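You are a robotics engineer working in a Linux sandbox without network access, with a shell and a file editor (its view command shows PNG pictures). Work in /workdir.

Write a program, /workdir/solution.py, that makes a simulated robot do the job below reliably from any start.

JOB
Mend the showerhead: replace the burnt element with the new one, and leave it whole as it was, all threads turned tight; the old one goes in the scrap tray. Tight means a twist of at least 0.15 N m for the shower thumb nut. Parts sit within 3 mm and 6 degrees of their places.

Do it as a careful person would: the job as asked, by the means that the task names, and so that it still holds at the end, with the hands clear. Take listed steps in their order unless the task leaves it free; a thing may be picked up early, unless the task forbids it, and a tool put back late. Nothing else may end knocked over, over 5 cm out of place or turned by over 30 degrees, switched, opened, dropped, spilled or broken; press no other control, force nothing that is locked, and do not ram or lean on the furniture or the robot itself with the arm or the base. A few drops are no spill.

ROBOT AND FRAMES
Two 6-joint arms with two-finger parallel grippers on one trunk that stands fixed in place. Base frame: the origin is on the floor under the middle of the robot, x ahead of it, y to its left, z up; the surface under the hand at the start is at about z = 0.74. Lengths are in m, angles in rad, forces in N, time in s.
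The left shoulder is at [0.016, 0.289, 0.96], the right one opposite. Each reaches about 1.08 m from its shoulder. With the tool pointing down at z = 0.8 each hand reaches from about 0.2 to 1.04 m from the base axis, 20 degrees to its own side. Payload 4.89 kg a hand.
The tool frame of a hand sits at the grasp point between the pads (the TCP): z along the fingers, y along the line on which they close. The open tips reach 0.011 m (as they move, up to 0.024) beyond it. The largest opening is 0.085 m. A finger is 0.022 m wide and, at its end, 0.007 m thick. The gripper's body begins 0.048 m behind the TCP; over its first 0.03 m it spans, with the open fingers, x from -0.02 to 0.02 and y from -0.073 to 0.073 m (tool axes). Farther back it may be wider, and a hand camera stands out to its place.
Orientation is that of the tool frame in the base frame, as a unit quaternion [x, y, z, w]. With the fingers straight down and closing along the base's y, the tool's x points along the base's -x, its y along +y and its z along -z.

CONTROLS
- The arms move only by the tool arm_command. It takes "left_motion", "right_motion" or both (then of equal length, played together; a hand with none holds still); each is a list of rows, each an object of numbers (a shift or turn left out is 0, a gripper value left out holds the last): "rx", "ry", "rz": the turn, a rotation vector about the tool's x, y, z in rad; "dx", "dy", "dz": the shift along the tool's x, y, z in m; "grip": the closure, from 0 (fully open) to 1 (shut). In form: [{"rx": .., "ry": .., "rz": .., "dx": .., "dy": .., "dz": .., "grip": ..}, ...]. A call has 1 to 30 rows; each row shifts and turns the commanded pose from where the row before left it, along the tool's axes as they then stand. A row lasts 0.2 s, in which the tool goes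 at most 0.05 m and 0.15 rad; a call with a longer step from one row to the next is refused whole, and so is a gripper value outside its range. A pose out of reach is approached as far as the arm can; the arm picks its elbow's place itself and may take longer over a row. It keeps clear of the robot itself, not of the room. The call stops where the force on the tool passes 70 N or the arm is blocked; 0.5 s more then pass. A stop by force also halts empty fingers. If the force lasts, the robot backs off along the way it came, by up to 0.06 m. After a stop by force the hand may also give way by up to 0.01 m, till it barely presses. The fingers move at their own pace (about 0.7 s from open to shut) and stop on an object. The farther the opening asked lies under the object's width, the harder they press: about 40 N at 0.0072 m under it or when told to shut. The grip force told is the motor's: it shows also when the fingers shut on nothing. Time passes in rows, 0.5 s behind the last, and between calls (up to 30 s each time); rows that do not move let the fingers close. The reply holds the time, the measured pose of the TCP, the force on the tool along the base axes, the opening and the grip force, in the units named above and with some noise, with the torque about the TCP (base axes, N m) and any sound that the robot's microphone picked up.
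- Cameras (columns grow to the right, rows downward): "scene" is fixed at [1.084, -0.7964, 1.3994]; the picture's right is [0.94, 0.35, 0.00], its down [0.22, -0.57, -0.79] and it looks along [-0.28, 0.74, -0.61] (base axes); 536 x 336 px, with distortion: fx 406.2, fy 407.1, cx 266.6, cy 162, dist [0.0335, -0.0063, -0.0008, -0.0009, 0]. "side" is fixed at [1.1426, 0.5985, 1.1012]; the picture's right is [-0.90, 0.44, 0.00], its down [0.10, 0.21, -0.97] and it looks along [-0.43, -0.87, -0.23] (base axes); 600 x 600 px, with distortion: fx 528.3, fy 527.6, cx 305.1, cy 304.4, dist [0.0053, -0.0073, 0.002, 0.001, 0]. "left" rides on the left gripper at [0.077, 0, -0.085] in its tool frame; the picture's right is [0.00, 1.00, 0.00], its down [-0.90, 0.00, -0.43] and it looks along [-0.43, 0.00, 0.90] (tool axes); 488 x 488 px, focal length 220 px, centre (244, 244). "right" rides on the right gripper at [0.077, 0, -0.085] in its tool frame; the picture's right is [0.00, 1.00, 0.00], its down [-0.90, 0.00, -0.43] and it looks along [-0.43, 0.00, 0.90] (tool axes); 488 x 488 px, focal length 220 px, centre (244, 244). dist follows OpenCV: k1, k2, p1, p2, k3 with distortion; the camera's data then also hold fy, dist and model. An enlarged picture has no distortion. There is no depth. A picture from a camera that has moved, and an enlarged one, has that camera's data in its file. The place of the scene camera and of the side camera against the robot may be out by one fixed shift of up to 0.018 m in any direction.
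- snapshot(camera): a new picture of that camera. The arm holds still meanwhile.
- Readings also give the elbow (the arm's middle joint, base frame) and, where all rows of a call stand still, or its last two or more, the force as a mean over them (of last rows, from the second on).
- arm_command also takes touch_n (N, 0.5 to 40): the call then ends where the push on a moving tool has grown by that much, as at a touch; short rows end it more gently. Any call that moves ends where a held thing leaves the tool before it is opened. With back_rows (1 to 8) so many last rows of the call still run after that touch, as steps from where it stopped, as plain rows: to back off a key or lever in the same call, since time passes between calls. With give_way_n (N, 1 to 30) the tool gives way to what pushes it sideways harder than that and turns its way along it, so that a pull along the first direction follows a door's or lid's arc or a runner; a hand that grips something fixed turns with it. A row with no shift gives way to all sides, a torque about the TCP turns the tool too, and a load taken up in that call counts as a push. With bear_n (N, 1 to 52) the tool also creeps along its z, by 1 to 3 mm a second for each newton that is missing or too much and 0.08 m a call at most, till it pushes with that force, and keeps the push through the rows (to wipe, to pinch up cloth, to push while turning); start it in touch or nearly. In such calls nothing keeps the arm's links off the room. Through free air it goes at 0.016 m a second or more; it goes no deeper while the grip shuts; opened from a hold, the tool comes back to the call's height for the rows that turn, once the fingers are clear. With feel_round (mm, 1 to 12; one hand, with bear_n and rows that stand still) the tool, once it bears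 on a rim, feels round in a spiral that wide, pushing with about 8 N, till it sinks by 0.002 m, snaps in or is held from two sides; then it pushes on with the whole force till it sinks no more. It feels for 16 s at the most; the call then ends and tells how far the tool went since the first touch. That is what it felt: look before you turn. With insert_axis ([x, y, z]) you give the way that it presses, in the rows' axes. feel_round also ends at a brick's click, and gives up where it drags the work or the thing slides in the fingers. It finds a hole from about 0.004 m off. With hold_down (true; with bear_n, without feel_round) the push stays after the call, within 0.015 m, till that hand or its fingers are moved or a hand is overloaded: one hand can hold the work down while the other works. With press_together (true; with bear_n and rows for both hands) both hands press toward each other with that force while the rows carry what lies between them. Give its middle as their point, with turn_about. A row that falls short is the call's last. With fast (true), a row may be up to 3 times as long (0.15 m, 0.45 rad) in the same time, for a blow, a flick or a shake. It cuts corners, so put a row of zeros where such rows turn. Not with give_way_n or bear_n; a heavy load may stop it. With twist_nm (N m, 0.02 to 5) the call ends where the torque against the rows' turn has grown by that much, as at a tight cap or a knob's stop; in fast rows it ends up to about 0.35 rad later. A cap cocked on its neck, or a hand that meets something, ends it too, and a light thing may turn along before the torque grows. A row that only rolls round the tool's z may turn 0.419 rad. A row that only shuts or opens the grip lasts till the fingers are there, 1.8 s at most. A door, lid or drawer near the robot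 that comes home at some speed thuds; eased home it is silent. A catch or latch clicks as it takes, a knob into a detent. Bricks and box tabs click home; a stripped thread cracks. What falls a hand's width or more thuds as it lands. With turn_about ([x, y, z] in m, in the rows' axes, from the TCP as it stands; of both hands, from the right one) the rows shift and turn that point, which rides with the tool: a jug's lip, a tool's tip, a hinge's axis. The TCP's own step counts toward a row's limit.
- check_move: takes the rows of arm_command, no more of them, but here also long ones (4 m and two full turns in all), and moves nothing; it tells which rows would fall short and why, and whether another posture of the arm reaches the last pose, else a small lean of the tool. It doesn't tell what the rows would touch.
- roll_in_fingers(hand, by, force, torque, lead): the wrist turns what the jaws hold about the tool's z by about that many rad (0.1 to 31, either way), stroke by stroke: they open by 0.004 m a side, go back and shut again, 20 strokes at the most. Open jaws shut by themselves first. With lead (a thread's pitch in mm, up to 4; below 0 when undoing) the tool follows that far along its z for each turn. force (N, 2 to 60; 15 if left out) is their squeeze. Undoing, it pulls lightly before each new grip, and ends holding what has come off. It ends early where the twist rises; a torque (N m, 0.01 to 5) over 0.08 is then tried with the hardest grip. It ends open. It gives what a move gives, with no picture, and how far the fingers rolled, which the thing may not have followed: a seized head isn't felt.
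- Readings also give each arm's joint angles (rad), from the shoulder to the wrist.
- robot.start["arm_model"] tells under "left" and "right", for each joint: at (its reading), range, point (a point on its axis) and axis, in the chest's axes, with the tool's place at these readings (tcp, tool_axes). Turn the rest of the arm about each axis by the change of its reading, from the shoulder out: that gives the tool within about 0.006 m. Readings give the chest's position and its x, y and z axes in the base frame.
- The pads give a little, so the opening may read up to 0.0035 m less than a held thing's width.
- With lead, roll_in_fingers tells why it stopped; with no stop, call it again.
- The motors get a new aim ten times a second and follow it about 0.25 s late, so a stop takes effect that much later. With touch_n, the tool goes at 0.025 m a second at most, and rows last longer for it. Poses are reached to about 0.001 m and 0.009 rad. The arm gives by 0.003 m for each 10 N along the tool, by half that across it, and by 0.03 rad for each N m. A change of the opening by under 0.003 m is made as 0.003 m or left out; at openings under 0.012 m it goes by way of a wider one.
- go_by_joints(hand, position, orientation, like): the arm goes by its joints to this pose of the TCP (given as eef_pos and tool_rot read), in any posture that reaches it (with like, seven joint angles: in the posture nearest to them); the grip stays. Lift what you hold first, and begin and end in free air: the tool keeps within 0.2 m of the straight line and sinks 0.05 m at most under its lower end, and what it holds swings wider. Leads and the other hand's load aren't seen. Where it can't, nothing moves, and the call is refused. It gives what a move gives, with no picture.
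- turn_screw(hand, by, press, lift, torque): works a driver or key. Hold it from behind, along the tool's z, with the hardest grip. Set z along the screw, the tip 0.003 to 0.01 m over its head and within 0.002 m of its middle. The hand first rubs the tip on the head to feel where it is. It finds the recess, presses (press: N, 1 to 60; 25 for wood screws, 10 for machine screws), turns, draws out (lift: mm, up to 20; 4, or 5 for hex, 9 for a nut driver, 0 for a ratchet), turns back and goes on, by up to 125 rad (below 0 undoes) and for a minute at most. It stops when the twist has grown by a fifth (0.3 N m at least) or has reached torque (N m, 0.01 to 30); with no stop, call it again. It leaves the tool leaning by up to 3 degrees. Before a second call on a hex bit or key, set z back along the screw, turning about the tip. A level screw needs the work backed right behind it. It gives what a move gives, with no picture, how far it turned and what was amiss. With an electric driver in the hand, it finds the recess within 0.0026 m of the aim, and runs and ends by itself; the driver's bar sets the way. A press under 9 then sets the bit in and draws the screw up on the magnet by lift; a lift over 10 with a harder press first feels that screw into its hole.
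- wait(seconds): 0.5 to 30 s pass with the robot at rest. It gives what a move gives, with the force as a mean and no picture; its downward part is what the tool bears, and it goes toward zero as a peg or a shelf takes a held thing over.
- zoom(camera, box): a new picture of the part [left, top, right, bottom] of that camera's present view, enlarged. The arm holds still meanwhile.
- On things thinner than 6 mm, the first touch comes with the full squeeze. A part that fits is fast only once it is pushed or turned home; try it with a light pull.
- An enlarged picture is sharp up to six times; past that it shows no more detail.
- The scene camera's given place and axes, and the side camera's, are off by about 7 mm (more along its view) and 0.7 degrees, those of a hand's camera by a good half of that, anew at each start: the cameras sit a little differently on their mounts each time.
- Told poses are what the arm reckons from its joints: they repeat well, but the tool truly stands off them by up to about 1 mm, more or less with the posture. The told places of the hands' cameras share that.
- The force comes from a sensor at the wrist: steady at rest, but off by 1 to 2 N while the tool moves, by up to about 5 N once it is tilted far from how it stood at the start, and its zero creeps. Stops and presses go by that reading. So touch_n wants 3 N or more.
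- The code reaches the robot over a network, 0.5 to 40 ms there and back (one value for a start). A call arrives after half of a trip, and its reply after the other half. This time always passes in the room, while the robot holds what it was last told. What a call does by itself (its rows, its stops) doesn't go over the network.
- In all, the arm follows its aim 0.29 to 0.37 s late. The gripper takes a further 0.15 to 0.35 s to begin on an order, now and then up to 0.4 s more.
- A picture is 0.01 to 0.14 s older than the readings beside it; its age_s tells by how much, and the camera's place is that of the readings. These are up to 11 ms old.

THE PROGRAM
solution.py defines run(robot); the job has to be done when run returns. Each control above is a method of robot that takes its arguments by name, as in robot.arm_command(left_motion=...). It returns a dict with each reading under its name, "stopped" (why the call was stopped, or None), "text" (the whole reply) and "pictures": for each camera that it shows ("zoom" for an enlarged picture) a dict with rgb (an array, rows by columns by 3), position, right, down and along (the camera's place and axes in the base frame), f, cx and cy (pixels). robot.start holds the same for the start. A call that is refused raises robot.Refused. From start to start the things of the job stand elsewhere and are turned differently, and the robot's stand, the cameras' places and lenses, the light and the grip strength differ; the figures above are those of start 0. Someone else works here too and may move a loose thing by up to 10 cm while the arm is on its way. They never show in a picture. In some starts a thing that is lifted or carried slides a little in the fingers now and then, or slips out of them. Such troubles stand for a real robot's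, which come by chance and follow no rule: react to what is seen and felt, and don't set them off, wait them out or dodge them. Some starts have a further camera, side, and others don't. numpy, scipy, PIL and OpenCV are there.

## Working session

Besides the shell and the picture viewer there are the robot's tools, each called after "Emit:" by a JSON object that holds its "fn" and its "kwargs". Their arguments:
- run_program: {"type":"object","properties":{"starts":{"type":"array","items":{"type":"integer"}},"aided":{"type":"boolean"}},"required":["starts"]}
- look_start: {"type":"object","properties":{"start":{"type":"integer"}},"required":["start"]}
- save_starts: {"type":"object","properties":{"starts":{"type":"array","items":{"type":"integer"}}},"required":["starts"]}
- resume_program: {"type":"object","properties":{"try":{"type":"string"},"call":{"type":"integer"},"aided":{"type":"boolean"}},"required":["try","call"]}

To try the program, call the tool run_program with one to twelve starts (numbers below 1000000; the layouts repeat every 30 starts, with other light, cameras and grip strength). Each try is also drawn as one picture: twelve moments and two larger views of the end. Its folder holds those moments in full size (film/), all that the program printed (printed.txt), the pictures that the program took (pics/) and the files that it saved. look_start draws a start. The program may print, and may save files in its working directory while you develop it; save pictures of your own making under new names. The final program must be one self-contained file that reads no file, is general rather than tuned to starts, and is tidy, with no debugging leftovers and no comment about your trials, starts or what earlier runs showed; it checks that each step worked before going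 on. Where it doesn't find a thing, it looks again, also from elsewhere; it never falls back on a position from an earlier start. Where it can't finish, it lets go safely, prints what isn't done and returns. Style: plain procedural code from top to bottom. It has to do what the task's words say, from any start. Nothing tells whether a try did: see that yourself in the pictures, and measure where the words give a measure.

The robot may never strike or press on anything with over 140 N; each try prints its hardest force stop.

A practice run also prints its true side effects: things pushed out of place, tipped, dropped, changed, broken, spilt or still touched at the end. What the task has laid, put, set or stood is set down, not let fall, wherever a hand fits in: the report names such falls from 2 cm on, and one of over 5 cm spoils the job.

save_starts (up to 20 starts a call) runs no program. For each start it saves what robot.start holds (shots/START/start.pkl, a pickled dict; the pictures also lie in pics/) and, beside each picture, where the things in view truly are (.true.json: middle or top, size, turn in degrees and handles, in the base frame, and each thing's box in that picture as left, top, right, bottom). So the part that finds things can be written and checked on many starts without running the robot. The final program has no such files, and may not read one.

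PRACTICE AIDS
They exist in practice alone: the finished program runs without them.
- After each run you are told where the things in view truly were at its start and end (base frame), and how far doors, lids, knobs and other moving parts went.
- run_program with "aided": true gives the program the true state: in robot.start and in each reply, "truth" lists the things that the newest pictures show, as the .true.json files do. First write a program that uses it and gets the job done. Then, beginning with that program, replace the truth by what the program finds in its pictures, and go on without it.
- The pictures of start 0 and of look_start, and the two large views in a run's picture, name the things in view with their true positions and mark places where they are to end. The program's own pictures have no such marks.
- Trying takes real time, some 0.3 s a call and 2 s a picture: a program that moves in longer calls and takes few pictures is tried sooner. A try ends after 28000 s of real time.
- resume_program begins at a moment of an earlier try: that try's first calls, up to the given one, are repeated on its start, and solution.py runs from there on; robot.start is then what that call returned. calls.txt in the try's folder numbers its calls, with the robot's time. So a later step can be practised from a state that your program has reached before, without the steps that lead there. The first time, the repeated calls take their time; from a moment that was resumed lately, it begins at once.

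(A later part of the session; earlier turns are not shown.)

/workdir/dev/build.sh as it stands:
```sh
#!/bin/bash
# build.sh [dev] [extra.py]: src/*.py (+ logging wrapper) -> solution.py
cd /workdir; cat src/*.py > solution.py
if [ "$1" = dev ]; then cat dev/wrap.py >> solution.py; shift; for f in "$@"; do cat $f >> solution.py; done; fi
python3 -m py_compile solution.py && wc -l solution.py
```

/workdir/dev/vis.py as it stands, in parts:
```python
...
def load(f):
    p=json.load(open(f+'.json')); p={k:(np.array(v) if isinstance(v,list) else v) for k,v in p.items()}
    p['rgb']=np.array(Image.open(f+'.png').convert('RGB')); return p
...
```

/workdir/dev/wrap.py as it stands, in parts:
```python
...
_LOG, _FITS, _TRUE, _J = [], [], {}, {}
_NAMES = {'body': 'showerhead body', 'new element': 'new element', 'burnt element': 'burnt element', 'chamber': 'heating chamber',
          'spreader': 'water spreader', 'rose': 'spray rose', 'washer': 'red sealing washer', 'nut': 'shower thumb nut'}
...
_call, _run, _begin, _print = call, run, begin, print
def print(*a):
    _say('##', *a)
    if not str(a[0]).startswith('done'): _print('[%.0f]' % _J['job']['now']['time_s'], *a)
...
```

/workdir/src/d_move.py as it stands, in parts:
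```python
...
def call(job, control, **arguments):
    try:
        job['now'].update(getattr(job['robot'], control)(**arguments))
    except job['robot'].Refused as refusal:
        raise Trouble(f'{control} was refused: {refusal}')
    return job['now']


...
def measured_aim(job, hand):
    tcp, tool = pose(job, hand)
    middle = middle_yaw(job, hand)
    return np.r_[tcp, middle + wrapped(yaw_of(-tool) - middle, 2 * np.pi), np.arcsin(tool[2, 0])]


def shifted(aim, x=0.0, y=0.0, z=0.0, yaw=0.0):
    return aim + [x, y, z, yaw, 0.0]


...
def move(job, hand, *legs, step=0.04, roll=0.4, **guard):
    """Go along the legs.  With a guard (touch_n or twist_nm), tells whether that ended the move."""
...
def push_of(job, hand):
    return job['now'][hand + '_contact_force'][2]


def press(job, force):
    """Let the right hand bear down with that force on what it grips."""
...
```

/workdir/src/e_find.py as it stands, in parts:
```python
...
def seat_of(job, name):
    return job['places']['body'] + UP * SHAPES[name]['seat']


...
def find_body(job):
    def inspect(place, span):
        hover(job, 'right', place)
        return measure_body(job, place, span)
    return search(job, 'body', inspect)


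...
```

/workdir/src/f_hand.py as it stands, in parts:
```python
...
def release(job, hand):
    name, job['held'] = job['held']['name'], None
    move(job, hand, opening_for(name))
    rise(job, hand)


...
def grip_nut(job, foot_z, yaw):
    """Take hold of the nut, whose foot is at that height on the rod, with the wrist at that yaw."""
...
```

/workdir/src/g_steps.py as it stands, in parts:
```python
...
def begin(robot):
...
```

```bash
cd /workdir && ls runs/016_start1 runs/016_start1/film; cat runs/016_start1/printed.txt | head; python3 - <<'E'
import pickle
F=pickle.load(open('runs/016_start1/fits.pkl','rb'))
for k,v in F[-3]['truth'].items(): print(k,v)
E
```

```text
runs/016_start1:
calls.txt
film
film.png
fits.pkl
log.txt
pics
printed.txt
solution.py

runs/016_start1/film:
00_0s.png
01_24s.png
02_49s.png
03_95s.png
04_124s.png
05_158s.png
06_196s.png
07_252s.png
08_319s.png
09_418s.png
10_525s.png
11_617s.png
end at 617.3 calls 407
showerhead body {'name': 'showerhead body', 'centre': [0.868, -0.156, 0.802], 'size': [0.19, 0.116, 0.109], 'yaw': 110.0, 'tilt': 0, 'foot_top_z': [0.748, 0.856]}
new element {'name': 'new element', 'centre': [0.881, -0.191, 0.794], 'size': [0.044, 0.023, 0.033], 'yaw': 110.0, 'tilt': 0, 'foot_top_z': [0.778, 0.811]}
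heating chamber {'name': 'heating chamber', 'centre': [0.881, -0.19, 0.798], 'size': [0.057, 0.057, 0.04], 'yaw': 110.0, 'tilt': 0, 'foot_top_z': [0.778, 0.818]}
water spreader {'name': 'water spreader', 'centre': [0.881, -0.191, 0.822], 'size': [0.048, 0.048, 0.008], 'yaw': 112.0, 'tilt': 0, 'foot_top_z': [0.818, 0.826]}
spray rose {'name': 'spray rose', 'centre': [0.881, -0.19, 0.814], 'size': [0.116, 0.116, 0.064], 'yaw': 111.0, 'tilt': 0, 'foot_top_z': [0.782, 0.846]}
red sealing washer {'name': 'red sealing washer', 'centre': [0.881, -0.19, 0.848], 'size': [0.023, 0.023, 0.005], 'yaw': 112.0, 'tilt': 0, 'foot_top_z': [0.846, 0.851]}
shower thumb nut {'name': 'shower thumb nut', 'centre': [0.881, -0.19, 0.863], 'size': [0.03, 0.03, 0.016], 'yaw': -89.0, 'tilt': 0, 'foot_top_z': [0.855, 0.871]}
burnt element {'name': 'burnt element', 'centre': [0.695, 0.154, 0.768], 'size': [0.044, 0.023, 0.033], 'yaw': -91.0, 'tilt': 0, 'foot_top_z': [0.752, 0.785]}
shower scrap {'name': 'shower scrap', 'top': [0.695, 0.154, 0.752], 'size': [0.104, 0.084], 'yaw': 89.0}
repair board {'name': 'repair board', 'centre': [0.776, -0.137, 0.744], 'size': [0.756, 0.316, 0.008], 'yaw': 89.0, 'tilt': 0, 'foot_top_z': [0.74, 0.748]}
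showerhead leaflet {'name': 'showerhead leaflet', 'centre': [0.503, -0.15, 0.873], 'size': [0.42, 0.193, 0.265], 'yaw': 90.0, 'tilt': 0, 'foot_top_z': [0.74, 1.005]}
scrap tray {'name': 'scrap tray', 'centre': [0.695, 0.154, 0.759], 'size': [0.11, 0.09, 0.022], 'yaw': 89.0, 'tilt': 0, 'foot_top_z': [0.748, 0.77]}
```

```bash
cd /workdir && python3 - <<'E'
import pickle
for s in (1,2,3,4,5,6,7,8,9,10,12,19):
    F=pickle.load(open(f'runs/016_start{s}/fits.pkl','rb'))
    out=[];last=None
    for e in F:
        t=e['truth']
        b=t.get('showerhead body'); n=t.get('shower thumb nut'); r=t.get('spray rose')
        if b and n:
            cur=(b['yaw'],n['yaw'],n['foot_top_z'][0])
            if cur[0]!=(last or (0,))[0] or (cur!=last and .85<cur[2]<.857): out.append('c%d b%d n%d z%.3f'%(e['n'],*cur))
            last=cur
    print(s,' | '.join(out))
E
sed -n '/done: find the scrap/,/done: take off the nut/p' runs/016_start4/log.txt | cut -c1-150 | head -30
```

```text
1 c4 b110 n110 z0.851 | c333 b110 n-89 z0.855 | c400 b109 n-99 z0.851
2 c4 b76 n76 z0.851 | c70 b80 n-62 z0.748 | c326 b80 n-128 z0.855 | c409 b81 n-140 z0.851 | c434 b81 n-142 z0.851
3 c4 b95 n95 z0.851 | c66 b96 n-36 z0.748 | c360 b96 n-105 z0.855 | c441 b96 n-115 z0.851 | c464 b97 n-120 z0.851
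4 c4 b127 n127 z0.851 | c391 b127 n-77 z0.855 | c470 b127 n-93 z0.851
5 c4 b117 n117 z0.851 | c68 b118 n-17 z0.748 | c360 b117 n-91 z0.855 | c444 b116 n-102 z0.851
6 c4 b114 n114 z0.851 | c66 b115 n-22 z0.748 | c331 b114 n-84 z0.855 | c400 b114 n-94 z0.851
7 c4 b107 n107 z0.851 | c65 b108 n-25 z0.748 | c330 b108 n-91 z0.855 | c414 b107 n-113 z0.851
8 c4 b66 n66 z0.851 | c421 b66 n-135 z0.855 | c508 b63 n-144 z0.851
9 c4 b121 n121 z0.851 | c334 b121 n-81 z0.855 | c413 b119 n-100 z0.851 | c438 b120 n-102 z0.851
10 c4 b84 n84 z0.851 | c319 b84 n-118 z0.855 | c416 b84 n-129 z0.851
12 c4 b125 n125 z0.851 | c82 b131 n-8 z0.748 | c357 b131 n-78 z0.855 | c437 b131 n-83 z0.851 | c499 b130 n-96 z0.851
19 c4 b68 n68 z0.851 | c330 b68 n-133 z0.855 | c396 b68 n-142 z0.851
  34.3 ## done: find the scrap tray
  37.7 c26 arm 12 r [ 759.9 -150.4 1157.1] [-0.1 -0.2] F [ 0.   0.6 -0.2] Mz 0.0 gap 0.0853 f 0.1
  38.6 c27 go_ 0 r [ 760.2 -150.  1157.6] [-0.2 -0.2] F [-0.8  0.3 -0.4] Mz 0.01 gap 0.0853 f 0.0
  41.9 c29 arm 12 r [ 752.4 -149.1  903.3] [-90.2  -0.2] F [-0.4  0.6  0. ] Mz -0.01 gap 0.0853 f 0.0
  42.8 c30 go_ 0 r [ 752.5 -148.9  902.3] [-90.2  -0.1] F [-0.5  0.5 -0.3] Mz -0.01 gap 0.0853 f 0.1
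  42.8 c31   fit rose q 0.85 [ 752.7 -148.8  781.7] moved [-0.1 -0.1 -0. ] yaw -8.2 tilt 0.0 err [-0.3  0.2 -0.3] yaw 127 tilt 0 t 0.0
  42.8 c32   fit nut q 0.68 [ 753.1 -148.7  850.7] moved [ 0.4  0.1 -0. ] yaw -7.1 tilt 0.0 err [ 0.1  0.3 -0.3] yaw 127 tilt 0 t 0.2
  44.6 c33 arm 1 r [ 752.4 -148.9  902.3] [-90.2  -0.1] F [-0.3  0.1 -0.1] Mz -0.01 gap 0.0484 f 0.0
  45.9 c34 arm 3 r [ 752.5 -148.9  902.4] [-149.1   -0.1] F [-0.2  0.2  0.5] Mz 0.0 gap 0.0484 f 0.0
  46.8 c35 go_ 0 r [ 752.4 -148.9  902.4] [-149.1   -0.1] F [-0.4  0.8  0.3] Mz 0.0 gap 0.0484 f 0.1
  47.7 c36 arm 1 r [ 752.7 -148.8  892.3] [-149.1   -0.1] F [-0.6  0.2 -0.4] Mz 0.01 gap 0.0484 f 0.0
  49.2 c37 arm 4 touch_n r [ 753.  -148.6  876.7] [-149.1   -0.1] F [-0.4  0.4 -0.1] Mz 0.0 gap 0.0484 f 0.1
  51.4 c38 arm 1 r [ 753.  -148.7  876.6] [-149.1   -0.1] F [-0.1  0.1  0.2] Mz -0.01 gap 0.0296 f 44.2
  52.5 c39 arm 2 r [ 753.  -148.7  876.6] [-149.1   -0.1] F [-2.2 -0.1  8. ] Mz -0.01 gap 0.0296 f 44.3
  56.0 c40 arm 14 r [ 753.  -149.   877.4] [171.3  -0.1] F [-1.8 -0.4  7.8] Mz -0.02 gap 0.0296 f 43.5
  61.3 c41 arm 17 r [ 753.3 -148.7  878.5] [-149.3   -0.2] F [-0.4  0.6  0. ] Mz 0.0 gap 0.0296 f 43.7
  62.5 c42 arm 2 r [ 753.3 -148.7  878.5] [-149.3   -0.2] F [-2.  -0.3  7.8] Mz 0.0 gap 0.0296 f 43.9
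  66.0 c43 arm 14 r [ 753.3 -149.   879.4] [171.3  -0.2] F [ 0.3 -0.6  7.5] Mz -0.03 gap 0.0296 f 43.7
  71.5 c44 arm 17 r [ 753.1 -148.7  879.3] [-149.5   -0. ] F [-0.2  0.1  0.4] Mz -0.03 gap 0.0293 f 44.1
  72.6 c45 arm 2 r [ 753.1 -148.7  879.2] [-149.4   -0. ] F [-1.4 -0.7  7.6] Mz -0.03 gap 0.0293 f 43.9
  76.2 c46 arm 14 r [ 753.1 -149.   880. ] [171.3   0. ] F [-0.8 -0.1  5.6] Mz -0.06 gap 0.0293 f 43.8
  81.9 c47 arm 17 r [ 753.1 -148.7  879.7] [-149.5    0. ] F [-0.2  0.9 -0.1] Mz -0.01 gap 0.0296 f 44.0
  83.0 c48 arm 2 r [ 753.2 -148.7  879.7] [-149.5    0.1] F [-1.9 -0.1  7.6] Mz -0.02 gap 0.0296 f 43.4
  86.5 c49 arm 14 r [ 753.4 -148.9  880.7] [171.5   0.2] F [ 1.4 -0.8  7.2] Mz -0.03 gap 0.0296 f 43.8
  92.0 c50 arm 17 r [ 752.8 -148.6  881.9] [-149.1   -0.1] F [ 1.  -1.3  0.4] Mz -0.03 gap 0.0299 f 43.7
  93.1 c51 arm 2 r [ 752.8 -148.6  881.9] [-149.1   -0.1] F [-1.1 -1.4  7.7] Mz -0.01 gap 0.0299 f 43.4
  96.6 c52 arm 14 r [ 753.2 -148.9  882.8] [171.1  -0. ] F [-1.4 -1.9  8.2] Mz -0.03 gap 0.0299 f 44.0
 103.7 c53 arm 30 r [ 753.  -148.6  884.9] [-53.   0.] F [-0.1  0.1 -0.1] Mz 0.0 gap 0.0391 f 0.1
 108.0 c54 arm 13 r [ 753.2 -148.9  885.1] [-149.5    0. ] F [ 0.8 -1.5  0.2] Mz -0.02 gap 0.0296 f 43.9
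 109.1 c55 arm 2 r [ 753.2 -148.9  885.1] [-149.4    0. ] F [-1.1 -1.4  7.7] Mz 0.02 gap 0.0296 f 43.3
```

```bash
cd /workdir && cat > dev/x_torque.py <<'E'

def _run(robot):
    job = begin(robot)
    find_body(job)
    grip_nut(job, seat_of(job, 'nut')[2], -1.0)
    press(job, 8)
    def truth():
        call(job, 'snapshot', camera='right')
        return 'b%d n%d r%d' % tuple(_TRUE.get(_NAMES[k], {'yaw': 999})['yaw'] for k in ('body', 'nut', 'rose'))
    _print('f', job['now']['right_finger_force'], 'idle', job['held']['idle_twist'], truth())
    for sign, blocks in ((1, 3), (-1, 7), (1, 5)):
        for b in range(blocks):
            out = []
            for k in range(6):
                move(job, 'right', shifted(job['aim']['right'], yaw=sign * 0.04), roll=0.021)
                out.append('%5.2f' % job['now']['right_moment'][2])
            m = measured_aim(job, 'right'); fz = push_of(job, 'right')
            call(job, 'wait', seconds=1.5)
            _print(sign, ' '.join(out), '| wait %5.2f' % job['now']['right_moment'][2], 'yaw %.1f z %.1f Fz %.1f' % (np.degrees(m[3]), m[2] * 1e3, fz), truth(), 'crack' * ('crack' in job['now']['text']))
            press(job, 8)
    press(job, 0); release(job, 'right')
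E
dev/build.sh dev dev/x_torque.py
```

```text
1159 solution.py
```

Emit:
{"fn": "run_program", "kwargs": {"starts": [1,4,5,10], "aided": true}}

```text
start 1: the program ran to its end; ended at 148 s after 141 calls; force stops 0; side effects: none; picture: runs/017_start1/film.png
truly, at the start (base frame, m): showerhead body middle [0.867, -0.155, 0.802], turned 110.0 degrees; new element middle [0.647, -0.348, 0.764], turned -20.0 degrees; spray rose middle [0.88, -0.19, 0.814], turned 110.0 degrees; red sealing washer middle [0.88, -0.19, 0.848], turned 110.0 degrees; shower thumb nut middle [0.88, -0.19, 0.859], turned 110.0 degrees; shower scrap top [0.695, 0.154, 0.752], turned 89.0 degrees; showerhead leaflet middle [0.503, -0.15, 0.873], turned 90.0 degrees; scrap tray middle [0.695, 0.154, 0.759], turned 89.0 degrees
truly, at the end (base frame, m): showerhead body middle [0.873, -0.154, 0.802], turned 98.0 degrees; new element middle [0.647, -0.349, 0.764], turned -20.0 degrees; spray rose middle [0.878, -0.191, 0.814], turned 98.0 degrees; red sealing washer middle [0.878, -0.191, 0.848], turned 98.0 degrees; shower thumb nut middle [0.878, -0.191, 0.859], turned 117.0 degrees; shower scrap top [0.695, 0.154, 0.752], turned 89.0 degrees; repair board middle [0.775, -0.137, 0.744], turned 89.0 degrees; showerhead leaflet middle [0.503, -0.15, 0.873], turned 90.0 degrees; scrap tray middle [0.695, 0.154, 0.759], turned 89.0 degrees
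f 27.7 idle 0.02 b110 n110 r110
1 -0.07 -0.07 -0.04 -0.05 -0.06 -0.05 | wait -0.02 yaw -43.7 z 876.1 Fz 6.3 b111 n122 r111 
1 -0.05 -0.05 -0.05 -0.04 -0.05 -0.04 | wait -0.03 yaw -29.8 z 875.8 Fz 7.5 b111 n135 r111 
1 -0.03 -0.05 -0.04 -0.02 -0.04 -0.04 | wait -0.02 yaw -16.1 z 876.1 Fz 8.5 b111 n149 r111 
-1 -0.01  0.02 -0.01  0.01  0.01  0.01 | wait -0.01 yaw -29.7 z 875.7 Fz 7.8 b111 n135 r111 
-1  0.04  0.03  0.04  0.05  0.03  0.04 | wait  0.02 yaw -43.5 z 875.6 Fz 8.2 b111 n121 r111 
-1  0.06  0.07  0.10  0.12  0.10  0.11 | wait  0.05 yaw -57.0 z 875.6 Fz 8.3 b111 n108 r111 
-1  0.12  0.16  0.18  0.18  0.17  0.12 | wait  0.06 yaw -70.6 z 875.5 Fz 7.9 b108 n94 r108 
-1  0.19  0.15  0.24  0.28  0.32  0.33 | wait  0.12 yaw -84.2 z 875.5 Fz 8.2 b105 n80 r105 
-1  0.32  0.23  0.35  0.37  0.36  0.33 | wait  0.16 yaw -98.1 z 875.6 Fz 8.2 b97 n67 r97 
-1  0.37  0.25  0.42  0.31  0.28  0.39 | wait  0.20 yaw -111.8 z 875.2 Fz 8.2 b86 n54 r86 
1 -0.19 -0.25 -0.18 -0.21 -0.32 -0.26 | wait -0.12 yaw -99.3 z 874.8 Fz 6.4 b92 n61 r92 
1 -0.33 -0.35 -0.30 -0.28 -0.22 -0.21 | wait -0.06 yaw -85.4 z 874.8 Fz 8.4 b96 n75 r95 
1 -0.21 -0.22 -0.19 -0.20 -0.17 -0.16 | wait -0.05 yaw -71.2 z 874.8 Fz 7.9 b97 n89 r97 
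1 -0.09 -0.14 -0.15 -0.12 -0.09 -0.09 | wait -0.04 yaw -57.7 z 874.7 Fz 8.0 b98 n103 r98 
1 -0.09 -0.06 -0.06 -0.06 -0.06 -0.06 | wait -0.05 yaw -43.7 z 874.7 Fz 7.7 b98 n117 r98 
end at 148.4 calls 141

start 4: the program ran to its end; ended at 160 s after 143 calls; force stops 0; side effects: none; picture: runs/017_start4/film.png
truly, at the start (base frame, m): showerhead body middle [0.73, -0.12, 0.802], turned 127.0 degrees; new element middle [0.737, -0.311, 0.764], turned -59.0 degrees; spray rose middle [0.753, -0.149, 0.814], turned 127.0 degrees; red sealing washer middle [0.753, -0.149, 0.848], turned 127.0 degrees; shower thumb nut middle [0.753, -0.149, 0.859], turned 127.0 degrees; shower scrap top [0.702, 0.143, 0.752], turned 89.0 degrees; scrap tray middle [0.702, 0.143, 0.759], turned 89.0 degrees; showerhead leaflet middle [0.503, -0.15, 0.873], turned 90.0 degrees
truly, at the end (base frame, m): showerhead body middle [0.736, -0.116, 0.802], turned 117.0 degrees; new element middle [0.737, -0.311, 0.764], turned -59.0 degrees; spray rose middle [0.752, -0.149, 0.814], turned 117.0 degrees; red sealing washer middle [0.752, -0.149, 0.848], turned 116.0 degrees; shower thumb nut middle [0.752, -0.149, 0.859], turned 154.0 degrees; shower scrap top [0.701, 0.143, 0.752], turned 89.0 degrees; repair board middle [0.78, -0.149, 0.744], turned 89.0 degrees; showerhead leaflet middle [0.503, -0.15, 0.873], turned 90.0 degrees; scrap tray middle [0.701, 0.143, 0.759], turned 89.0 degrees
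f 43.7 idle 0.03 b127 n127 r127
1 -0.08 -0.07 -0.04 -0.04 -0.04 -0.04 | wait -0.02 yaw -43.7 z 876.4 Fz 9.2 b127 n141 r127 
1 -0.05 -0.04 -0.04 -0.04 -0.03 -0.06 | wait -0.03 yaw -29.7 z 876.5 Fz 9.4 b127 n155 r127 
1 -0.05 -0.03 -0.05 -0.03 -0.03 -0.03 | wait  0.02 yaw -16.2 z 876.5 Fz 9.7 b127 n169 r127 
-1  0.01  0.01  0.02  0.04  0.02  0.01 | wait -0.04 yaw -29.7 z 876.4 Fz 8.8 b127 n155 r127 
-1  0.02  0.03  0.03  0.03  0.02  0.06 | wait  0.01 yaw -43.4 z 876.1 Fz 10.2 b127 n142 r127 
-1  0.05  0.06  0.05  0.06  0.07  0.13 | wait  0.04 yaw -56.9 z 876.1 Fz 6.0 b127 n129 r127 
-1  0.11  0.13  0.11  0.13  0.15  0.17 | wait  0.07 yaw -70.6 z 876.0 Fz 5.3 b126 n116 r126 
-1  0.19  0.22  0.24  0.14  0.22  0.28 | wait  0.11 yaw -84.4 z 875.9 Fz 7.7 b123 n103 r123 
-1  0.27  0.19  0.21  0.23  0.27  0.28 | wait  0.10 yaw -98.2 z 875.4 Fz 8.3 b121 n98 r121 
-1  0.38  0.27  0.31  0.31  0.32  0.21 | wait  0.08 yaw -112.0 z 875.3 Fz 5.5 b112 n86 r112 
1 -0.29 -0.29 -0.29 -0.22 -0.26 -0.20 | wait  0.01 yaw -99.1 z 875.3 Fz 7.8 b115 n99 r115 
1 -0.19 -0.16 -0.14 -0.13 -0.12 -0.09 | wait -0.05 yaw -85.4 z 875.5 Fz 7.5 b117 n113 r117 
1 -0.13 -0.14 -0.08 -0.09 -0.09 -0.05 | wait -0.03 yaw -71.4 z 875.6 Fz 7.3 b117 n126 r117 
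1 -0.09 -0.06 -0.06 -0.08 -0.06 -0.04 | wait -0.04 yaw -57.5 z 875.5 Fz 7.7 b118 n140 r118 
1 -0.06 -0.04 -0.01 -0.05 -0.05 -0.04 | wait -0.06 yaw -43.8 z 875.3 Fz 7.2 b117 n154 r117 
end at 159.8 calls 143

start 5: the program ran to its end; ended at 158 s after 141 calls; force stops 0; side effects: none; picture: runs/017_start5/film.png
truly, at the start (base frame, m): showerhead body middle [0.768, -0.226, 0.802], turned 117.0 degrees; new element middle [0.713, -0.387, 0.764], turned -58.0 degrees; spray rose middle [0.785, -0.259, 0.814], turned 117.0 degrees; red sealing washer middle [0.785, -0.259, 0.848], turned 117.0 degrees; shower thumb nut middle [0.785, -0.259, 0.859], turned 117.0 degrees; shower scrap top [0.737, 0.055, 0.752], turned 91.0 degrees; showerhead leaflet middle [0.547, -0.217, 0.873], turned 91.0 degrees; scrap tray middle [0.737, 0.055, 0.759], turned 91.0 degrees
truly, at the end (base frame, m): showerhead body middle [0.772, -0.225, 0.802], turned 117.0 degrees; new element middle [0.713, -0.387, 0.764], turned -58.0 degrees; spray rose middle [0.789, -0.258, 0.814], turned 117.0 degrees; red sealing washer middle [0.789, -0.258, 0.848], turned 117.0 degrees; shower thumb nut middle [0.789, -0.258, 0.859], turned 154.0 degrees; shower scrap top [0.737, 0.056, 0.752], turned 91.0 degrees; repair board middle [0.825, -0.233, 0.744], turned 91.0 degrees; showerhead leaflet middle [0.547, -0.217, 0.873], turned 91.0 degrees; scrap tray middle [0.737, 0.056, 0.759], turned 91.0 degrees
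f 33.0 idle 0.01 b117 n117 r117
1 -0.10 -0.07 -0.08 -0.06 -0.06 -0.06 | wait  0.02 yaw -43.8 z 876.7 Fz 7.0 b120 n130 r120 
1 -0.04 -0.05 -0.03 -0.02 -0.03 -0.05 | wait -0.03 yaw -29.7 z 876.5 Fz 9.5 b120 n144 r120 
1 -0.03 -0.05 -0.06 -0.04 -0.02 -0.03 | wait -0.01 yaw -16.1 z 876.4 Fz 9.9 b120 n157 r120 
-1  0.03  0.02 -0.02  0.01  0.03  0.03 | wait  0.00 yaw -29.7 z 876.2 Fz 7.3 b121 n143 r121 
-1  0.02  0.03  0.03  0.02  0.03  0.08 | wait  0.01 yaw -43.4 z 876.1 Fz 7.0 b121 n129 r121 
-1  0.04  0.06  0.11  0.11  0.11  0.12 | wait  0.06 yaw -56.8 z 876.1 Fz 7.9 b121 n116 r121 
-1  0.16  0.17  0.18  0.21  0.22  0.25 | wait  0.16 yaw -70.4 z 876.1 Fz 7.6 b120 n102 r120 
-1  0.26  0.31  0.35  0.32  0.34  0.21 | wait  0.09 yaw -84.4 z 875.9 Fz 7.4 b117 n90 r117 
-1  0.33  0.23  0.32  0.33  0.24  0.21 | wait  0.10 yaw -98.3 z 875.0 Fz 5.5 b115 n86 r115 
-1  0.21  0.15  0.13  0.25  0.26  0.36 | wait  0.16 yaw -111.9 z 874.1 Fz 7.3 b115 n85 r115 
1 -0.18 -0.33 -0.38 -0.31 -0.26 -0.26 | wait -0.08 yaw -99.1 z 874.1 Fz 7.8 b117 n98 r117 
1 -0.20 -0.22 -0.18 -0.14 -0.14 -0.11 | wait -0.02 yaw -85.1 z 874.1 Fz 8.3 b117 n112 r117 
1 -0.12 -0.12 -0.12 -0.11 -0.09 -0.07 | wait -0.02 yaw -71.3 z 874.1 Fz 8.5 b117 n126 r117 
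1 -0.08 -0.08 -0.07 -0.06 -0.05 -0.04 | wait -0.02 yaw -57.2 z 874.2 Fz 7.9 b117 n140 r117 
1 -0.05 -0.04 -0.03 -0.04 -0.05 -0.04 | wait -0.02 yaw -43.6 z 874.2 Fz 7.7 b117 n154 r117 
end at 158.1 calls 141

start 10: the program ran to its end; ended at 158 s after 142 calls; force stops 0; side effects: none; picture: runs/017_start10/film.png
truly, at the start (base frame, m): showerhead body middle [0.855, -0.443, 0.802], turned 84.0 degrees; new element middle [0.73, -0.453, 0.764], turned 116.0 degrees; spray rose middle [0.851, -0.48, 0.814], turned 84.0 degrees; red sealing washer middle [0.851, -0.48, 0.848], turned 84.0 degrees; shower thumb nut middle [0.851, -0.48, 0.859], turned 84.0 degrees; shower scrap top [0.735, 0.04, 0.752], turned 90.0 degrees; showerhead leaflet middle [0.553, -0.25, 0.873], turned 90.0 degrees; scrap tray middle [0.735, 0.04, 0.759], turned 90.0 degrees; repair board middle [0.82, -0.25, 0.744], turned 90.0 degrees
truly, at the end (base frame, m): showerhead body middle [0.861, -0.443, 0.802], turned 82.0 degrees; new element middle [0.731, -0.452, 0.764], turned 116.0 degrees; spray rose middle [0.856, -0.479, 0.814], turned 82.0 degrees; red sealing washer middle [0.856, -0.479, 0.848], turned 81.0 degrees; shower thumb nut middle [0.856, -0.479, 0.859], turned 118.0 degrees; shower scrap top [0.735, 0.041, 0.752], turned 90.0 degrees; repair board middle [0.821, -0.249, 0.744], turned 90.0 degrees; showerhead leaflet middle [0.553, -0.25, 0.873], turned 90.0 degrees
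f 28.0 idle -0.01 b84 n84 r84
1 -0.06 -0.06 -0.07 -0.07 -0.04 -0.04 | wait  0.01 yaw -43.5 z 876.7 Fz 7.4 b85 n98 r85 
1  0.04 -0.04 -0.04 -0.04 -0.02 -0.01 | wait  0.01 yaw -29.7 z 875.9 Fz 5.7 b85 n112 r85 
1 -0.02 -0.02 -0.03 -0.03 -0.03 -0.03 | wait  0.03 yaw -15.7 z 876.0 Fz 8.0 b85 n126 r85 
-1  0.03  0.04  0.02  0.02  0.03  0.02 | wait  0.00 yaw -29.5 z 875.8 Fz 6.9 b85 n113 r85 
-1 -0.03  0.04  0.05  0.04  0.05  0.05 | wait  0.00 yaw -43.2 z 875.7 Fz 7.1 b85 n100 r85 
-1  0.09  0.08  0.05  0.05  0.09  0.09 | wait  0.03 yaw -57.1 z 875.2 Fz 7.0 b85 n87 r85 
-1  0.09  0.12  0.12  0.13  0.15  0.14 | wait  0.04 yaw -70.8 z 874.8 Fz 7.5 b85 n77 r85 
-1  0.17  0.17  0.12  0.18  0.17  0.23 | wait  0.08 yaw -84.4 z 874.3 Fz 5.9 b85 n71 r85 
-1  0.25  0.25  0.26  0.27  0.25  0.29 | wait  0.12 yaw -98.1 z 873.9 Fz 7.3 b84 n63 r84 
-1  0.30  0.31  0.31  0.35  0.28  0.31 | wait  0.13 yaw -111.9 z 873.7 Fz 7.1 b80 n52 r80 
1 -0.29 -0.39 -0.37 -0.27 -0.25 -0.29 | wait -0.10 yaw -99.1 z 873.5 Fz 7.3 b81 n62 r81 
1 -0.24 -0.22 -0.22 -0.16 -0.15 -0.17 | wait -0.06 yaw -85.2 z 873.5 Fz 5.7 b82 n75 r82 
1 -0.12 -0.09 -0.11 -0.08 -0.07 -0.06 | wait -0.02 yaw -71.3 z 873.4 Fz 9.6 b82 n89 r82 
1 -0.05 -0.07 -0.05 -0.05 -0.05 -0.02 | wait  0.00 yaw -57.5 z 873.4 Fz 9.4 b82 n103 r82 
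1 -0.03 -0.02 -0.02 -0.01 -0.02 -0.02 | wait -0.02 yaw -43.8 z 873.4 Fz 7.6 b82 n117 r82 
end at 158.2 calls 142
```

```bash
cd /workdir
for s in 3 4 12; do echo == $s; sed -n '/done: fit the rose/,/done: fit the washer/p' runs/016_start$s/log.txt | cut -c1-215 | grep -v " go_ "; done
```

```text
== 3
 393.1 ## done: fit the rose
 396.3 c270 arm 6 r [ 867.  -419.4  902.9] [-90.1   0. ] F [-0.4  0.3  0.1] Mz 0.0 gap 0.0456 f 0.0
 398.1 c272   fit washer q 0.91 [ 866.1 -420.   747.7] moved [-0.2  0.2 -0. ] yaw 2.0 tilt 0.0 err [ 0.1 -1.  -0.3] yaw 96 tilt 0 t 0.1
 399.6 c273 arm 1 r [ 866.5 -420.3  902.6] [-90.1   0. ] F [-0.3  0.5 -0.2] Mz 0.0 gap 0.041 f 0.1
 402.0 c275 arm 4 r [ 866.3 -419.8  778.9] [-90.1   0. ] F [-0.3 -0.2  0.4] Mz 0.01 gap 0.041 f 0.1
 403.1 c276 arm 2 touch_n r [ 866.2 -419.9  772.6] [-90.1   0. ] F [-0.2  0.2  0.3] Mz 0.01 gap 0.041 f 0.0
 404.4 c277 arm 1 r [ 866.1 -419.9  772.6] [-90.1   0. ] F [-0.6 -0.1 -0.2] Mz 0.01 gap 0.0199 f 32.7
 405.4 c278 arm 9 r [ 865.7 -419.9  805.5] [-90.1   0. ] F [-0.2 -0.1 -0.3] Mz -0.01 gap 0.0211 f 0.0 stopped in row 3 (right hand): the held thing left the tool; the commanded pose is now the measured one
 405.4 ## trouble: the washer is not between the fingers
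 406.7 c279 arm 1 r [ 865.8 -420.   805.5] [-90.1   0. ] F [ 0.   0.  -0.4] Mz 0.0 gap 0.0452 f 0.1
 408.0 c280 arm 3 r [ 865.8 -419.9  902.3] [-90.1   0. ] F [-0.1  0.1 -0.3] Mz 0.01 gap 0.0449 f 0.1
 409.9 c281 arm 6 r [ 867.5 -198.2  902.8] [-90.1  -0.1] F [-0.1 -0.5 -0.3] Mz 0.0 gap 0.0452 f 0.0
 410.8 c283   fit rose q 0.96 [ 867.7 -197.6  781.7] moved [-0.   0.1 -0. ] yaw 5.7 tilt 0.0 err [ 0.7 -0.6 -0.3] yaw 96 tilt 0 t 0.0
 410.8 c284   fit washer q 0.26 [ 868.  -196.7  845.7] moved [0.4 1.  0. ] yaw -0.2 tilt 0.0 err [  3.  223.3  97.7] yaw 99 tilt 0 t 0.1
 414.1 c285 arm 12 r [ 759.8 -149.7 1157.3] [ 0.1 -0.3] F [ 0.   0.  -0.3] Mz -0.01 gap 0.0452 f 0.1
 418.4 c288 arm 12 r [ 861.9 -419.4  902.9] [-89.8   0.1] F [-0.4 -0.3  0. ] Mz 0.01 gap 0.0452 f 0.1
 419.3 c290   fit washer q 0.88 [ 865.6 -420.3  747.7] moved [ 3.2 -1.4 -0. ] yaw 6.7 tilt 0.0 err [ 0.6 -0.3 -0.3] yaw 99 tilt 0 t 0.1
 421.0 c291 arm 1 r [ 861.8 -419.2  902.9] [-89.8   0. ] F [0.1 0.3 0. ] Mz 0.01 gap 0.041 f 0.1
 423.5 c293 arm 4 r [ 865.7 -420.5  779.2] [-89.8   0. ] F [-0.2  0.4  0.3] Mz 0.01 gap 0.041 f 0.0
 424.6 c294 arm 2 touch_n r [ 865.7 -420.5  772.6] [-89.8   0. ] F [-0.4 -0.2  0.6] Mz 0.02 gap 0.041 f 0.2
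 426.7 c295 arm 1 r [ 865.7 -420.6  772.6] [-89.8   0. ] F [ 0.1 -0.1  0.2] Mz 0.01 gap 0.0215 f 5.2 stopped in row 1 (right hand): the held thing left the tool; the commanded pose is now the measured one
 426.7 ## trouble: the right hand was stopped in row 1 (right hand): the held thing left the tool; the commanded pose is now the measured one
 427.9 c296 arm 1 r [ 865.7 -420.6  772.6] [-89.8   0. ] F [0.  0.1 0.5] Mz 0.02 gap 0.0452 f 0.1
 429.4 c297 arm 4 r [ 865.3 -420.4  903. ] [-89.8   0. ] F [-0.1 -0.3  0. ] Mz -0.01 gap 0.0452 f 0.1
 430.3 c299   fit washer q 0.91 [ 866.  -420.2  747.7] moved [ 0.5  0.1 -0. ] yaw -3.0 tilt 0.0 err [ 1.  -0.2 -0.3] yaw 100 tilt 0 t 0.1
 431.7 c300 arm 1 r [ 865.5 -420.4  902.8] [-89.8   0. ] F [ 0.   0.  -0.2] Mz -0.01 gap 0.0413 f 0.1
 434.1 c302 arm 4 r [ 866.2 -420.3  778.9] [-89.8   0. ] F [-0.4  0.1  0.3] Mz 0.02 gap 0.0413 f 0.0
 435.2 c303 arm 2 touch_n r [ 866.3 -420.4  772.8] [-89.8   0. ] F [0.  0.9 0.1] Mz 0.02 gap 0.0413 f 0.0
 436.5 c304 arm 1 r [ 866.3 -420.4  772.7] [-89.8   0. ] F [-0.2  0.2  0.1] Mz 0.03 gap 0.0218 f 4.6
 439.0 c305 arm 9 r [ 865.9 -420.4  902.2] [-89.8   0. ] F [-0.3  0.2 -0.3] Mz 0.0 gap 0.0218 f 4.7
 440.5 c306 arm 4 r [ 867.8 -260.8  902. ] [-89.8  -0.1] F [-0.2 -0.5 -0.4] Mz 0.0 gap 0.0218 f 4.4
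 441.4 c308   fit washer q 0.53 [ 867.4 -262.8  878.4] moved [-0.2 -2.   0.4] yaw -3.9 tilt 1.3 err [-0.6 -1.8 -0.6] yaw 103 tilt 6 t 0.1
 441.4 c309   fit rose q 1.00 [ 867.8 -197.8  781.7] moved [ 0.1 -0.1  0. ] yaw 5.8 tilt 0.0 err [ 0.8 -0.8 -0.3] yaw 96 tilt 0 t 0.0
 442.7 c310 arm 2 r [ 867.8 -195.9  902.9] [-89.8   0. ] F [-0.2  0.1  0.1] Mz 0.0 gap 0.0218 f 4.6
 443.6 c312   fit washer q 0.78 [ 868.6 -198.6  878.4] moved [ 1.1 -0.8 -0.1] yaw -2.0 tilt 0.6 err [ 0.6 -2.6 -0.6] yaw 103 tilt 6 t 0.0
 444.6 c314   fit washer q 0.77 [ 867.4 -197.8  878.4] moved [-0.4  0.3 -0. ] yaw -5.9 tilt 2.0 err [ 0.4 -2.8 -0.6] yaw 103 tilt 6 t 0.1
 448.0 c315 arm 13 touch_n r [ 867.  -195.6  870.1] [-89.9   0. ] F [-0.2 -0.1  0.7] Mz 0.01 gap 0.0211 f 2.5 stopped in row 13 (right hand): the held thing left the tool; the commanded pose is now the measured one
 448.0 ## trouble: the washer is not between the fingers
 449.5 c316 arm 1 r [ 867.1 -195.6  870.1] [-89.9   0. ] F [0.4 0.2 0.2] Mz 0.02 gap 0.0449 f 0.1
 450.4 c317 arm 1 r [ 866.8 -195.8  902.3] [-89.9   0. ] F [ 0.   0.4 -0.2] Mz 0.0 gap 0.0449 f 0.2
 451.4 c319   fit rose q 0.93 [ 867.8 -197.8  781.7] moved [-0.  -0.1 -0. ] yaw 5.7 tilt 0.0 err [ 0.8 -0.8 -0.3] yaw 96 tilt 0 t 0.0
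 451.4 c320   fit washer q 0.66 [ 867.1 -197.7  845.7] moved [-0.6  0.1  0. ] yaw -0.0 tilt 0.0 err [ 0.1 -2.7  2.7] yaw 121 tilt 46 t 0.1
 451.4 ## done: fit the washer
== 4
 441.4 ## done: fit the rose
 443.5 c301 arm 6 r [ 673.6 -347.9  902.5] [-89.8   0.1] F [-0.3 -0.1 -0.1] Mz 0.0 gap 0.0464 f 0.0
 444.4 c303   fit washer q 0.87 [ 673.7 -347.7  747.7] moved [-0.1 -0.1 -0. ] yaw -5.5 tilt 0.0 err [-0.3  0.3 -0.3] yaw 126 tilt 0 t 0.1
 445.9 c304 arm 1 r [ 673.7 -348.   902.7] [-89.8  -0. ] F [0.1 0.2 0.3] Mz 0.0 gap 0.0412 f 0.1
 448.3 c306 arm 4 r [ 673.7 -347.3  779. ] [-89.8   0. ] F [ 0.6 -0.5  0.3] Mz 0.01 gap 0.0412 f 0.1
 449.4 c307 arm 2 touch_n r [ 673.6 -347.6  773.6] [-89.8   0. ] F [ 0.2 -0.2  0.7] Mz -0.01 gap 0.0412 f 0.1
 450.9 c308 arm 1 r [ 673.6 -347.7  772.7] [-89.8   0. ] F [0.6 0.2 0.2] Mz -0.02 gap 0.0215 f 5.5
 453.4 c309 arm 9 r [ 673.4 -347.7  902.4] [-89.8  -0. ] F [0.2 0.1 0. ] Mz -0.04 gap 0.0215 f 5.1
 454.9 c310 arm 4 r [ 753.2 -211.8  902.6] [-89.8  -0.2] F [ 0.6 -0.1 -0.1] Mz -0.03 gap 0.0215 f 5.3
 455.8 c312   fit washer q 0.78 [ 753.2 -213.7  877.4] moved [-0.1 -1.8 -0.2] yaw 2.0 tilt 0.5 err [ 0.2 -1.7 -0.6] yaw 125 tilt 3 t 0.1
 455.8 c313   fit rose q 1.00 [ 753.5 -148.3  781.7] moved [ 0.2 -0.2 -0. ] yaw -12.5 tilt 0.0 err [-0.5  0.7 -0.3] yaw 123 tilt 0 t 0.0
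 458.0 c314 arm 2 r [ 753.5 -147.5  902.7] [-89.9  -0. ] F [0.2 0.3 0.1] Mz -0.02 gap 0.0215 f 5.6
 459.8 c316   fit washer q 0.88 [ 753.3 -148.   877.7] moved [ 0.2 -0.1 -0. ] yaw 8.1 tilt 1.2 err [ 0.3 -1.  -1.3] yaw 125 tilt 3 t 0.1
 462.6 c317 arm 12 touch_n r [ 753.9 -146.2  878.7] [-89.9  -0. ] F [0.  0.2 0.5] Mz -0.02 gap 0.0212 f 2.6 stopped in row 11 (right hand): the force on the tool changed by as much as was asked; the commanded pose n
 464.1 c318 arm 4 touch_n r [ 753.9 -146.3  873.5] [-89.9   0. ] F [ 0.5  0.2 -0.1] Mz -0.01 gap 0.0212 f 3.4 stopped in row 4 (right hand): the force on the tool changed by as much as was asked; the commanded pose 
 465.0 c319 arm 1 r [ 753.4 -146.9  902.8] [-89.9  -0. ] F [ 0.3  0.3 -0.1] Mz -0.01 gap 0.0212 f 3.1
 466.1 c320 arm 2 r [ 753.4 -211.8  903.2] [-89.9   0.1] F [ 0.1 -0.1  0. ] Mz -0.01 gap 0.0212 f 2.9
 467.0 c322   fit washer q 0.29 [ 754.4 -215.7  878. ] moved [ 0.9 -2.   0.1] yaw 7.8 tilt 0.3 err [ 1.4 -3.7  1. ] yaw 118 tilt 40 t 0.1
 467.0 ## trouble: the washer is not seen in the fingers as it was taken
 468.6 c323 arm 4 r [ 673.5 -346.   902.6] [-89.9   0.1] F [0.3 0.5 0.8] Mz -0.02 gap 0.0212 f 3.5
 470.8 c325 arm 3 r [ 673.7 -345.5  791.2] [-89.9   0. ] F [ 0.5 -0.1 -0.1] Mz 0.0 gap 0.0212 f 3.2
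 473.1 c326 arm 8 touch_n r [ 673.3 -345.9  772.1] [-89.9   0. ] F [0.7 0.3 1.2] Mz -0.01 gap 0.0212 f 3.1 stopped in row 8 (right hand): the force on the tool changed by as much as was asked; the commanded pose now
 474.6 c327 arm 1 r [ 673.3 -345.9  772.1] [-89.9   0. ] F [ 0.3 -0.1  0.5] Mz 0.0 gap 0.0409 f 0.1
 476.1 c328 arm 4 r [ 673.3 -345.8  903.1] [-89.9  -0. ] F [0.1 0.5 0. ] Mz -0.03 gap 0.0409 f 0.1
 477.0 c330   fit washer q 0.89 [ 673.3 -349.8  747.7] moved [-0.1 -2.  -0. ] yaw -2.3 tilt 0.0 err [ 0.3  0.2 -0.3] yaw 113 tilt 0 t 0.1
 478.1 c331 arm 1 r [ 673.4 -347.7  902.5] [-89.9   0. ] F [0.  0.2 0.5] Mz -0.01 gap 0.0409 f 0.0
 480.5 c333 arm 4 r [ 673.  -349.6  778.7] [-89.9   0. ] F [0.3 0.4 0.6] Mz 0.0 gap 0.0409 f 0.0
 481.6 c334 arm 2 touch_n r [ 673.  -349.8  773.1] [-89.9   0. ] F [0.7 0.3 0.4] Mz -0.02 gap 0.0409 f 0.1
 482.9 c335 arm 1 r [ 673.  -349.8  773. ] [-89.9   0. ] F [0.5 0.  0.4] Mz -0.01 gap 0.0212 f 0.6
 485.4 c336 arm 9 r [ 673.2 -350.1  902.3] [-89.9   0. ] F [0.4 0.  0.3] Mz -0.04 gap 0.0212 f 1.6
 487.0 c337 arm 4 r [ 753.  -211.6  902.3] [-89.9  -0.2] F [0.4 0.1 0.3] Mz -0.02 gap 0.0212 f 1.0
 487.9 c339   fit washer q 0.99 [ 753.4 -212.5  876.7] moved [ 0.3 -0.9 -0.2] yaw -2.4 tilt 2.8 err [ 0.4 -0.5 -1.3] yaw 113 tilt 1 t 0.1
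 487.9 c340   fit rose q 1.00 [ 753.6 -148.2  781.7] moved [ 0.1  0.1 -0. ] yaw -12.5 tilt 0.0 err [-0.4  0.8 -0.3] yaw 123 tilt 0 t 0.0
 489.2 c341 arm 2 r [ 753.  -147.   902.5] [-89.9  -0.2] F [ 0.4 -0.1  0.3] Mz 0.0 gap 0.0212 f 1.1
 490.1 c343   fit washer q 0.93 [ 753.3 -147.9  877.1] moved [-0.  -0.1 -0.1] yaw -2.2 tilt 2.7 err [ 0.3 -0.9 -0.9] yaw 113 tilt 1 t 0.0
 493.6 c344 arm 12 touch_n r [ 753.4 -147.   870.1] [-89.9   0. ] F [0.7 0.  1.4] Mz -0.01 gap 0.0212 f 1.0 stopped in row 12 (right hand): the force on the tool changed by as much as was asked; the commanded pose n
 494.9 c345 arm 1 r [ 753.4 -147.   870.1] [-89.9   0. ] F [0.9 0.1 0.3] Mz -0.02 gap 0.0412 f 0.2
 495.8 c346 arm 1 r [ 753.2 -146.9  902. ] [-89.9   0. ] F [0.  0.  0.2] Mz -0.02 gap 0.0412 f 0.1
 496.7 c348   fit rose q 0.92 [ 753.6 -148.1  781.7] moved [-0.   0.2 -0. ] yaw -12.5 tilt 0.0 err [-0.4  0.9 -0.3] yaw 123 tilt 0 t 0.0
 496.7 c349   fit washer q 0.59 [ 753.7 -148.9  845.7] moved [ 0.1 -0.8  0. ] yaw 0.0 tilt 0.0 err [ 0.7 -1.9  2.7] yaw 119 tilt 42 t 0.1
 496.7 ## done: fit the washer
== 12
 432.7 ## done: fit the rose
 435.1 c287 arm 7 r [ 709.8 -358.8  902.8] [-89.8   0.1] F [-0.3  0.   0.6] Mz -0.02 gap 0.0456 f 0.0
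 436.0 c289   fit washer q 0.92 [ 709.9 -358.4  748. ] moved [-0.2  0.3 -0. ] yaw 1.1 tilt 0.0 err [-0.1 -0.4  0. ] yaw 132 tilt 0 t 0.1
 437.2 c290 arm 1 r [ 709.9 -358.5  902.6] [-89.9  -0.1] F [-0.4 -0.2  0.3] Mz -0.02 gap 0.0408 f 0.1
 439.6 c292 arm 4 r [ 709.8 -357.8  778.9] [-89.9  -0.1] F [ 0.2 -0.3  0.3] Mz 0.01 gap 0.0408 f 0.0
 440.7 c293 arm 2 touch_n r [ 709.6 -358.   773. ] [-89.9  -0.1] F [0.4 0.2 0.3] Mz -0.01 gap 0.0408 f 0.1
 442.9 c294 arm 1 r [ 709.6 -358.   773. ] [-89.9  -0.1] F [0.5 0.  0.7] Mz -0.01 gap 0.0296 f 0.1 stopped in row 1 (right hand): the held thing left the tool; the commanded pose is now the measured one
 442.9 ## trouble: the right hand was stopped in row 1 (right hand): the held thing left the tool; the commanded pose is now the measured one
 444.2 c295 arm 1 r [ 709.6 -358.   773. ] [-89.9  -0.1] F [ 0.2 -0.1  0.5] Mz -0.01 gap 0.0448 f 0.1
 445.6 c296 arm 4 r [ 709.7 -358.3  903. ] [-89.9  -0.2] F [-0.5 -0.1  0.2] Mz -0.03 gap 0.0448 f 0.2
 446.5 c298   fit washer q 0.89 [ 709.8 -358.7  748. ] moved [-0.  -0.3 -0. ] yaw 0.8 tilt 0.0 err [-0.2 -0.7  0. ] yaw 131 tilt 0 t 0.1
 448.2 c299 arm 1 r [ 709.9 -358.3  903. ] [-89.9  -0.1] F [-0.1 -0.3  0. ] Mz -0.02 gap 0.0408 f 0.1
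 450.6 c301 arm 4 r [ 709.7 -358.1  778.8] [-89.9  -0.1] F [ 0.8 -0.3  0.8] Mz 0.01 gap 0.0408 f 0.0
 451.7 c302 arm 2 touch_n r [ 709.7 -358.5  773.1] [-89.9  -0.1] F [ 0.4 -0.6  0.6] Mz 0.0 gap 0.0408 f 0.1
 453.9 c303 arm 1 r [ 709.7 -358.5  773. ] [-89.9  -0.1] F [ 0.1 -0.8  0.3] Mz 0.0 gap 0.022 f 3.0 stopped in row 1 (right hand): the held thing left the tool; the commanded pose is now the measured one
 453.9 ## trouble: the right hand was stopped in row 1 (right hand): the held thing left the tool; the commanded pose is now the measured one
 455.0 c304 arm 1 r [ 709.7 -358.5  773. ] [-89.9  -0.1] F [ 0.3 -0.4  0.4] Mz 0.01 gap 0.0456 f 0.1
 456.4 c305 arm 4 r [ 709.9 -358.5  903. ] [-89.9  -0.2] F [ 0.3 -0.9  0.1] Mz 0.01 gap 0.0456 f 0.1
 457.3 c307   fit washer q 0.90 [ 710.  -358.9  748. ] moved [ 0.1 -0.2 -0. ] yaw -1.7 tilt 0.0 err [ 1.  -0.9  0. ] yaw 129 tilt 0 t 0.1
 458.6 c308 arm 1 r [ 710.  -358.5  903.2] [-89.9  -0.1] F [ 0.4 -0.7  0.2] Mz 0.01 gap 0.0416 f 0.0
 460.9 c310 arm 4 r [ 709.8 -358.9  779.1] [-89.9  -0.1] F [0.7 0.1 0.2] Mz 0.01 gap 0.0416 f 0.1
 462.0 c311 arm 2 touch_n r [ 710.2 -359.   773.1] [-89.9  -0.1] F [0.7 0.2 0.8] Mz 0.0 gap 0.0416 f 0.0
 463.3 c312 arm 1 r [ 710.2 -359.   773. ] [-89.9  -0.1] F [0.8 0.  0.9] Mz 0.0 gap 0.022 f 4.5
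 465.8 c313 arm 9 r [ 709.8 -358.7  902.4] [-89.9  -0.1] F [ 0.5 -0.7  0.1] Mz -0.02 gap 0.022 f 4.8
 467.7 c314 arm 6 r [ 880.1 -211.8  903.1] [-89.8  -0.1] F [ 0.9 -0.4  0.3] Mz 0.0 gap 0.022 f 5.2
 468.6 c316   fit washer q 0.79 [ 880.9 -213.7  877.7] moved [ 0.3 -1.2 -0.1] yaw -11.1 tilt 2.6 err [ 0.9 -1.7 -0.3] yaw 128 tilt 4 t 0.1
 468.6 c317   fit rose q 1.00 [ 880.4 -148.5  782. ] moved [-0.2  0.  -0. ] yaw -3.8 tilt 0.0 err [ 0.4 -0.5  0. ] yaw 131 tilt 0 t 0.0
 469.8 c318 arm 2 r [ 879.5 -147.4  903. ] [-89.9  -0.2] F [ 0.6 -0.3 -0.1] Mz -0.01 gap 0.022 f 5.4
 470.7 c320   fit washer q 0.85 [ 879.6 -148.9  877.8] moved [-0.1 -0.1 -0.2] yaw -20.1 tilt 3.2 err [ 0.6 -1.9 -0.2] yaw 128 tilt 4 t 0.1
 474.0 c321 arm 12 touch_n r [ 880.4 -147.8  870.3] [-89.8  -0.2] F [ 0.8 -0.7  1.4] Mz -0.01 gap 0.0224 f 17.1 stopped in row 12 (right hand): the force on the tool changed by as much as was asked; the commanded po
 475.3 c322 arm 1 r [ 880.4 -147.8  870.3] [-89.8  -0.2] F [ 0.3 -0.4  0.2] Mz -0.01 gap 0.0408 f 0.0
 476.2 c323 arm 1 r [ 879.9 -147.4  903. ] [-89.8  -0.2] F [ 0.3 -0.4  0. ] Mz 0.01 gap 0.0408 f 0.0
 477.0 c325   fit rose q 0.93 [ 880.3 -147.8  782. ] moved [-0.1  0.7 -0. ] yaw -3.8 tilt 0.0 err [0.3 0.2 0. ] yaw 131 tilt 0 t 0.0
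 477.0 c326   fit washer q 0.87 [ 880.1 -148.1  846. ] moved [-0.2 -0.3 -0. ] yaw 1.8 tilt 0.0 err [ 0.1 -0.1  0. ] yaw 123 tilt 0 t 0.1
 477.0 ## done: fit the washer
```

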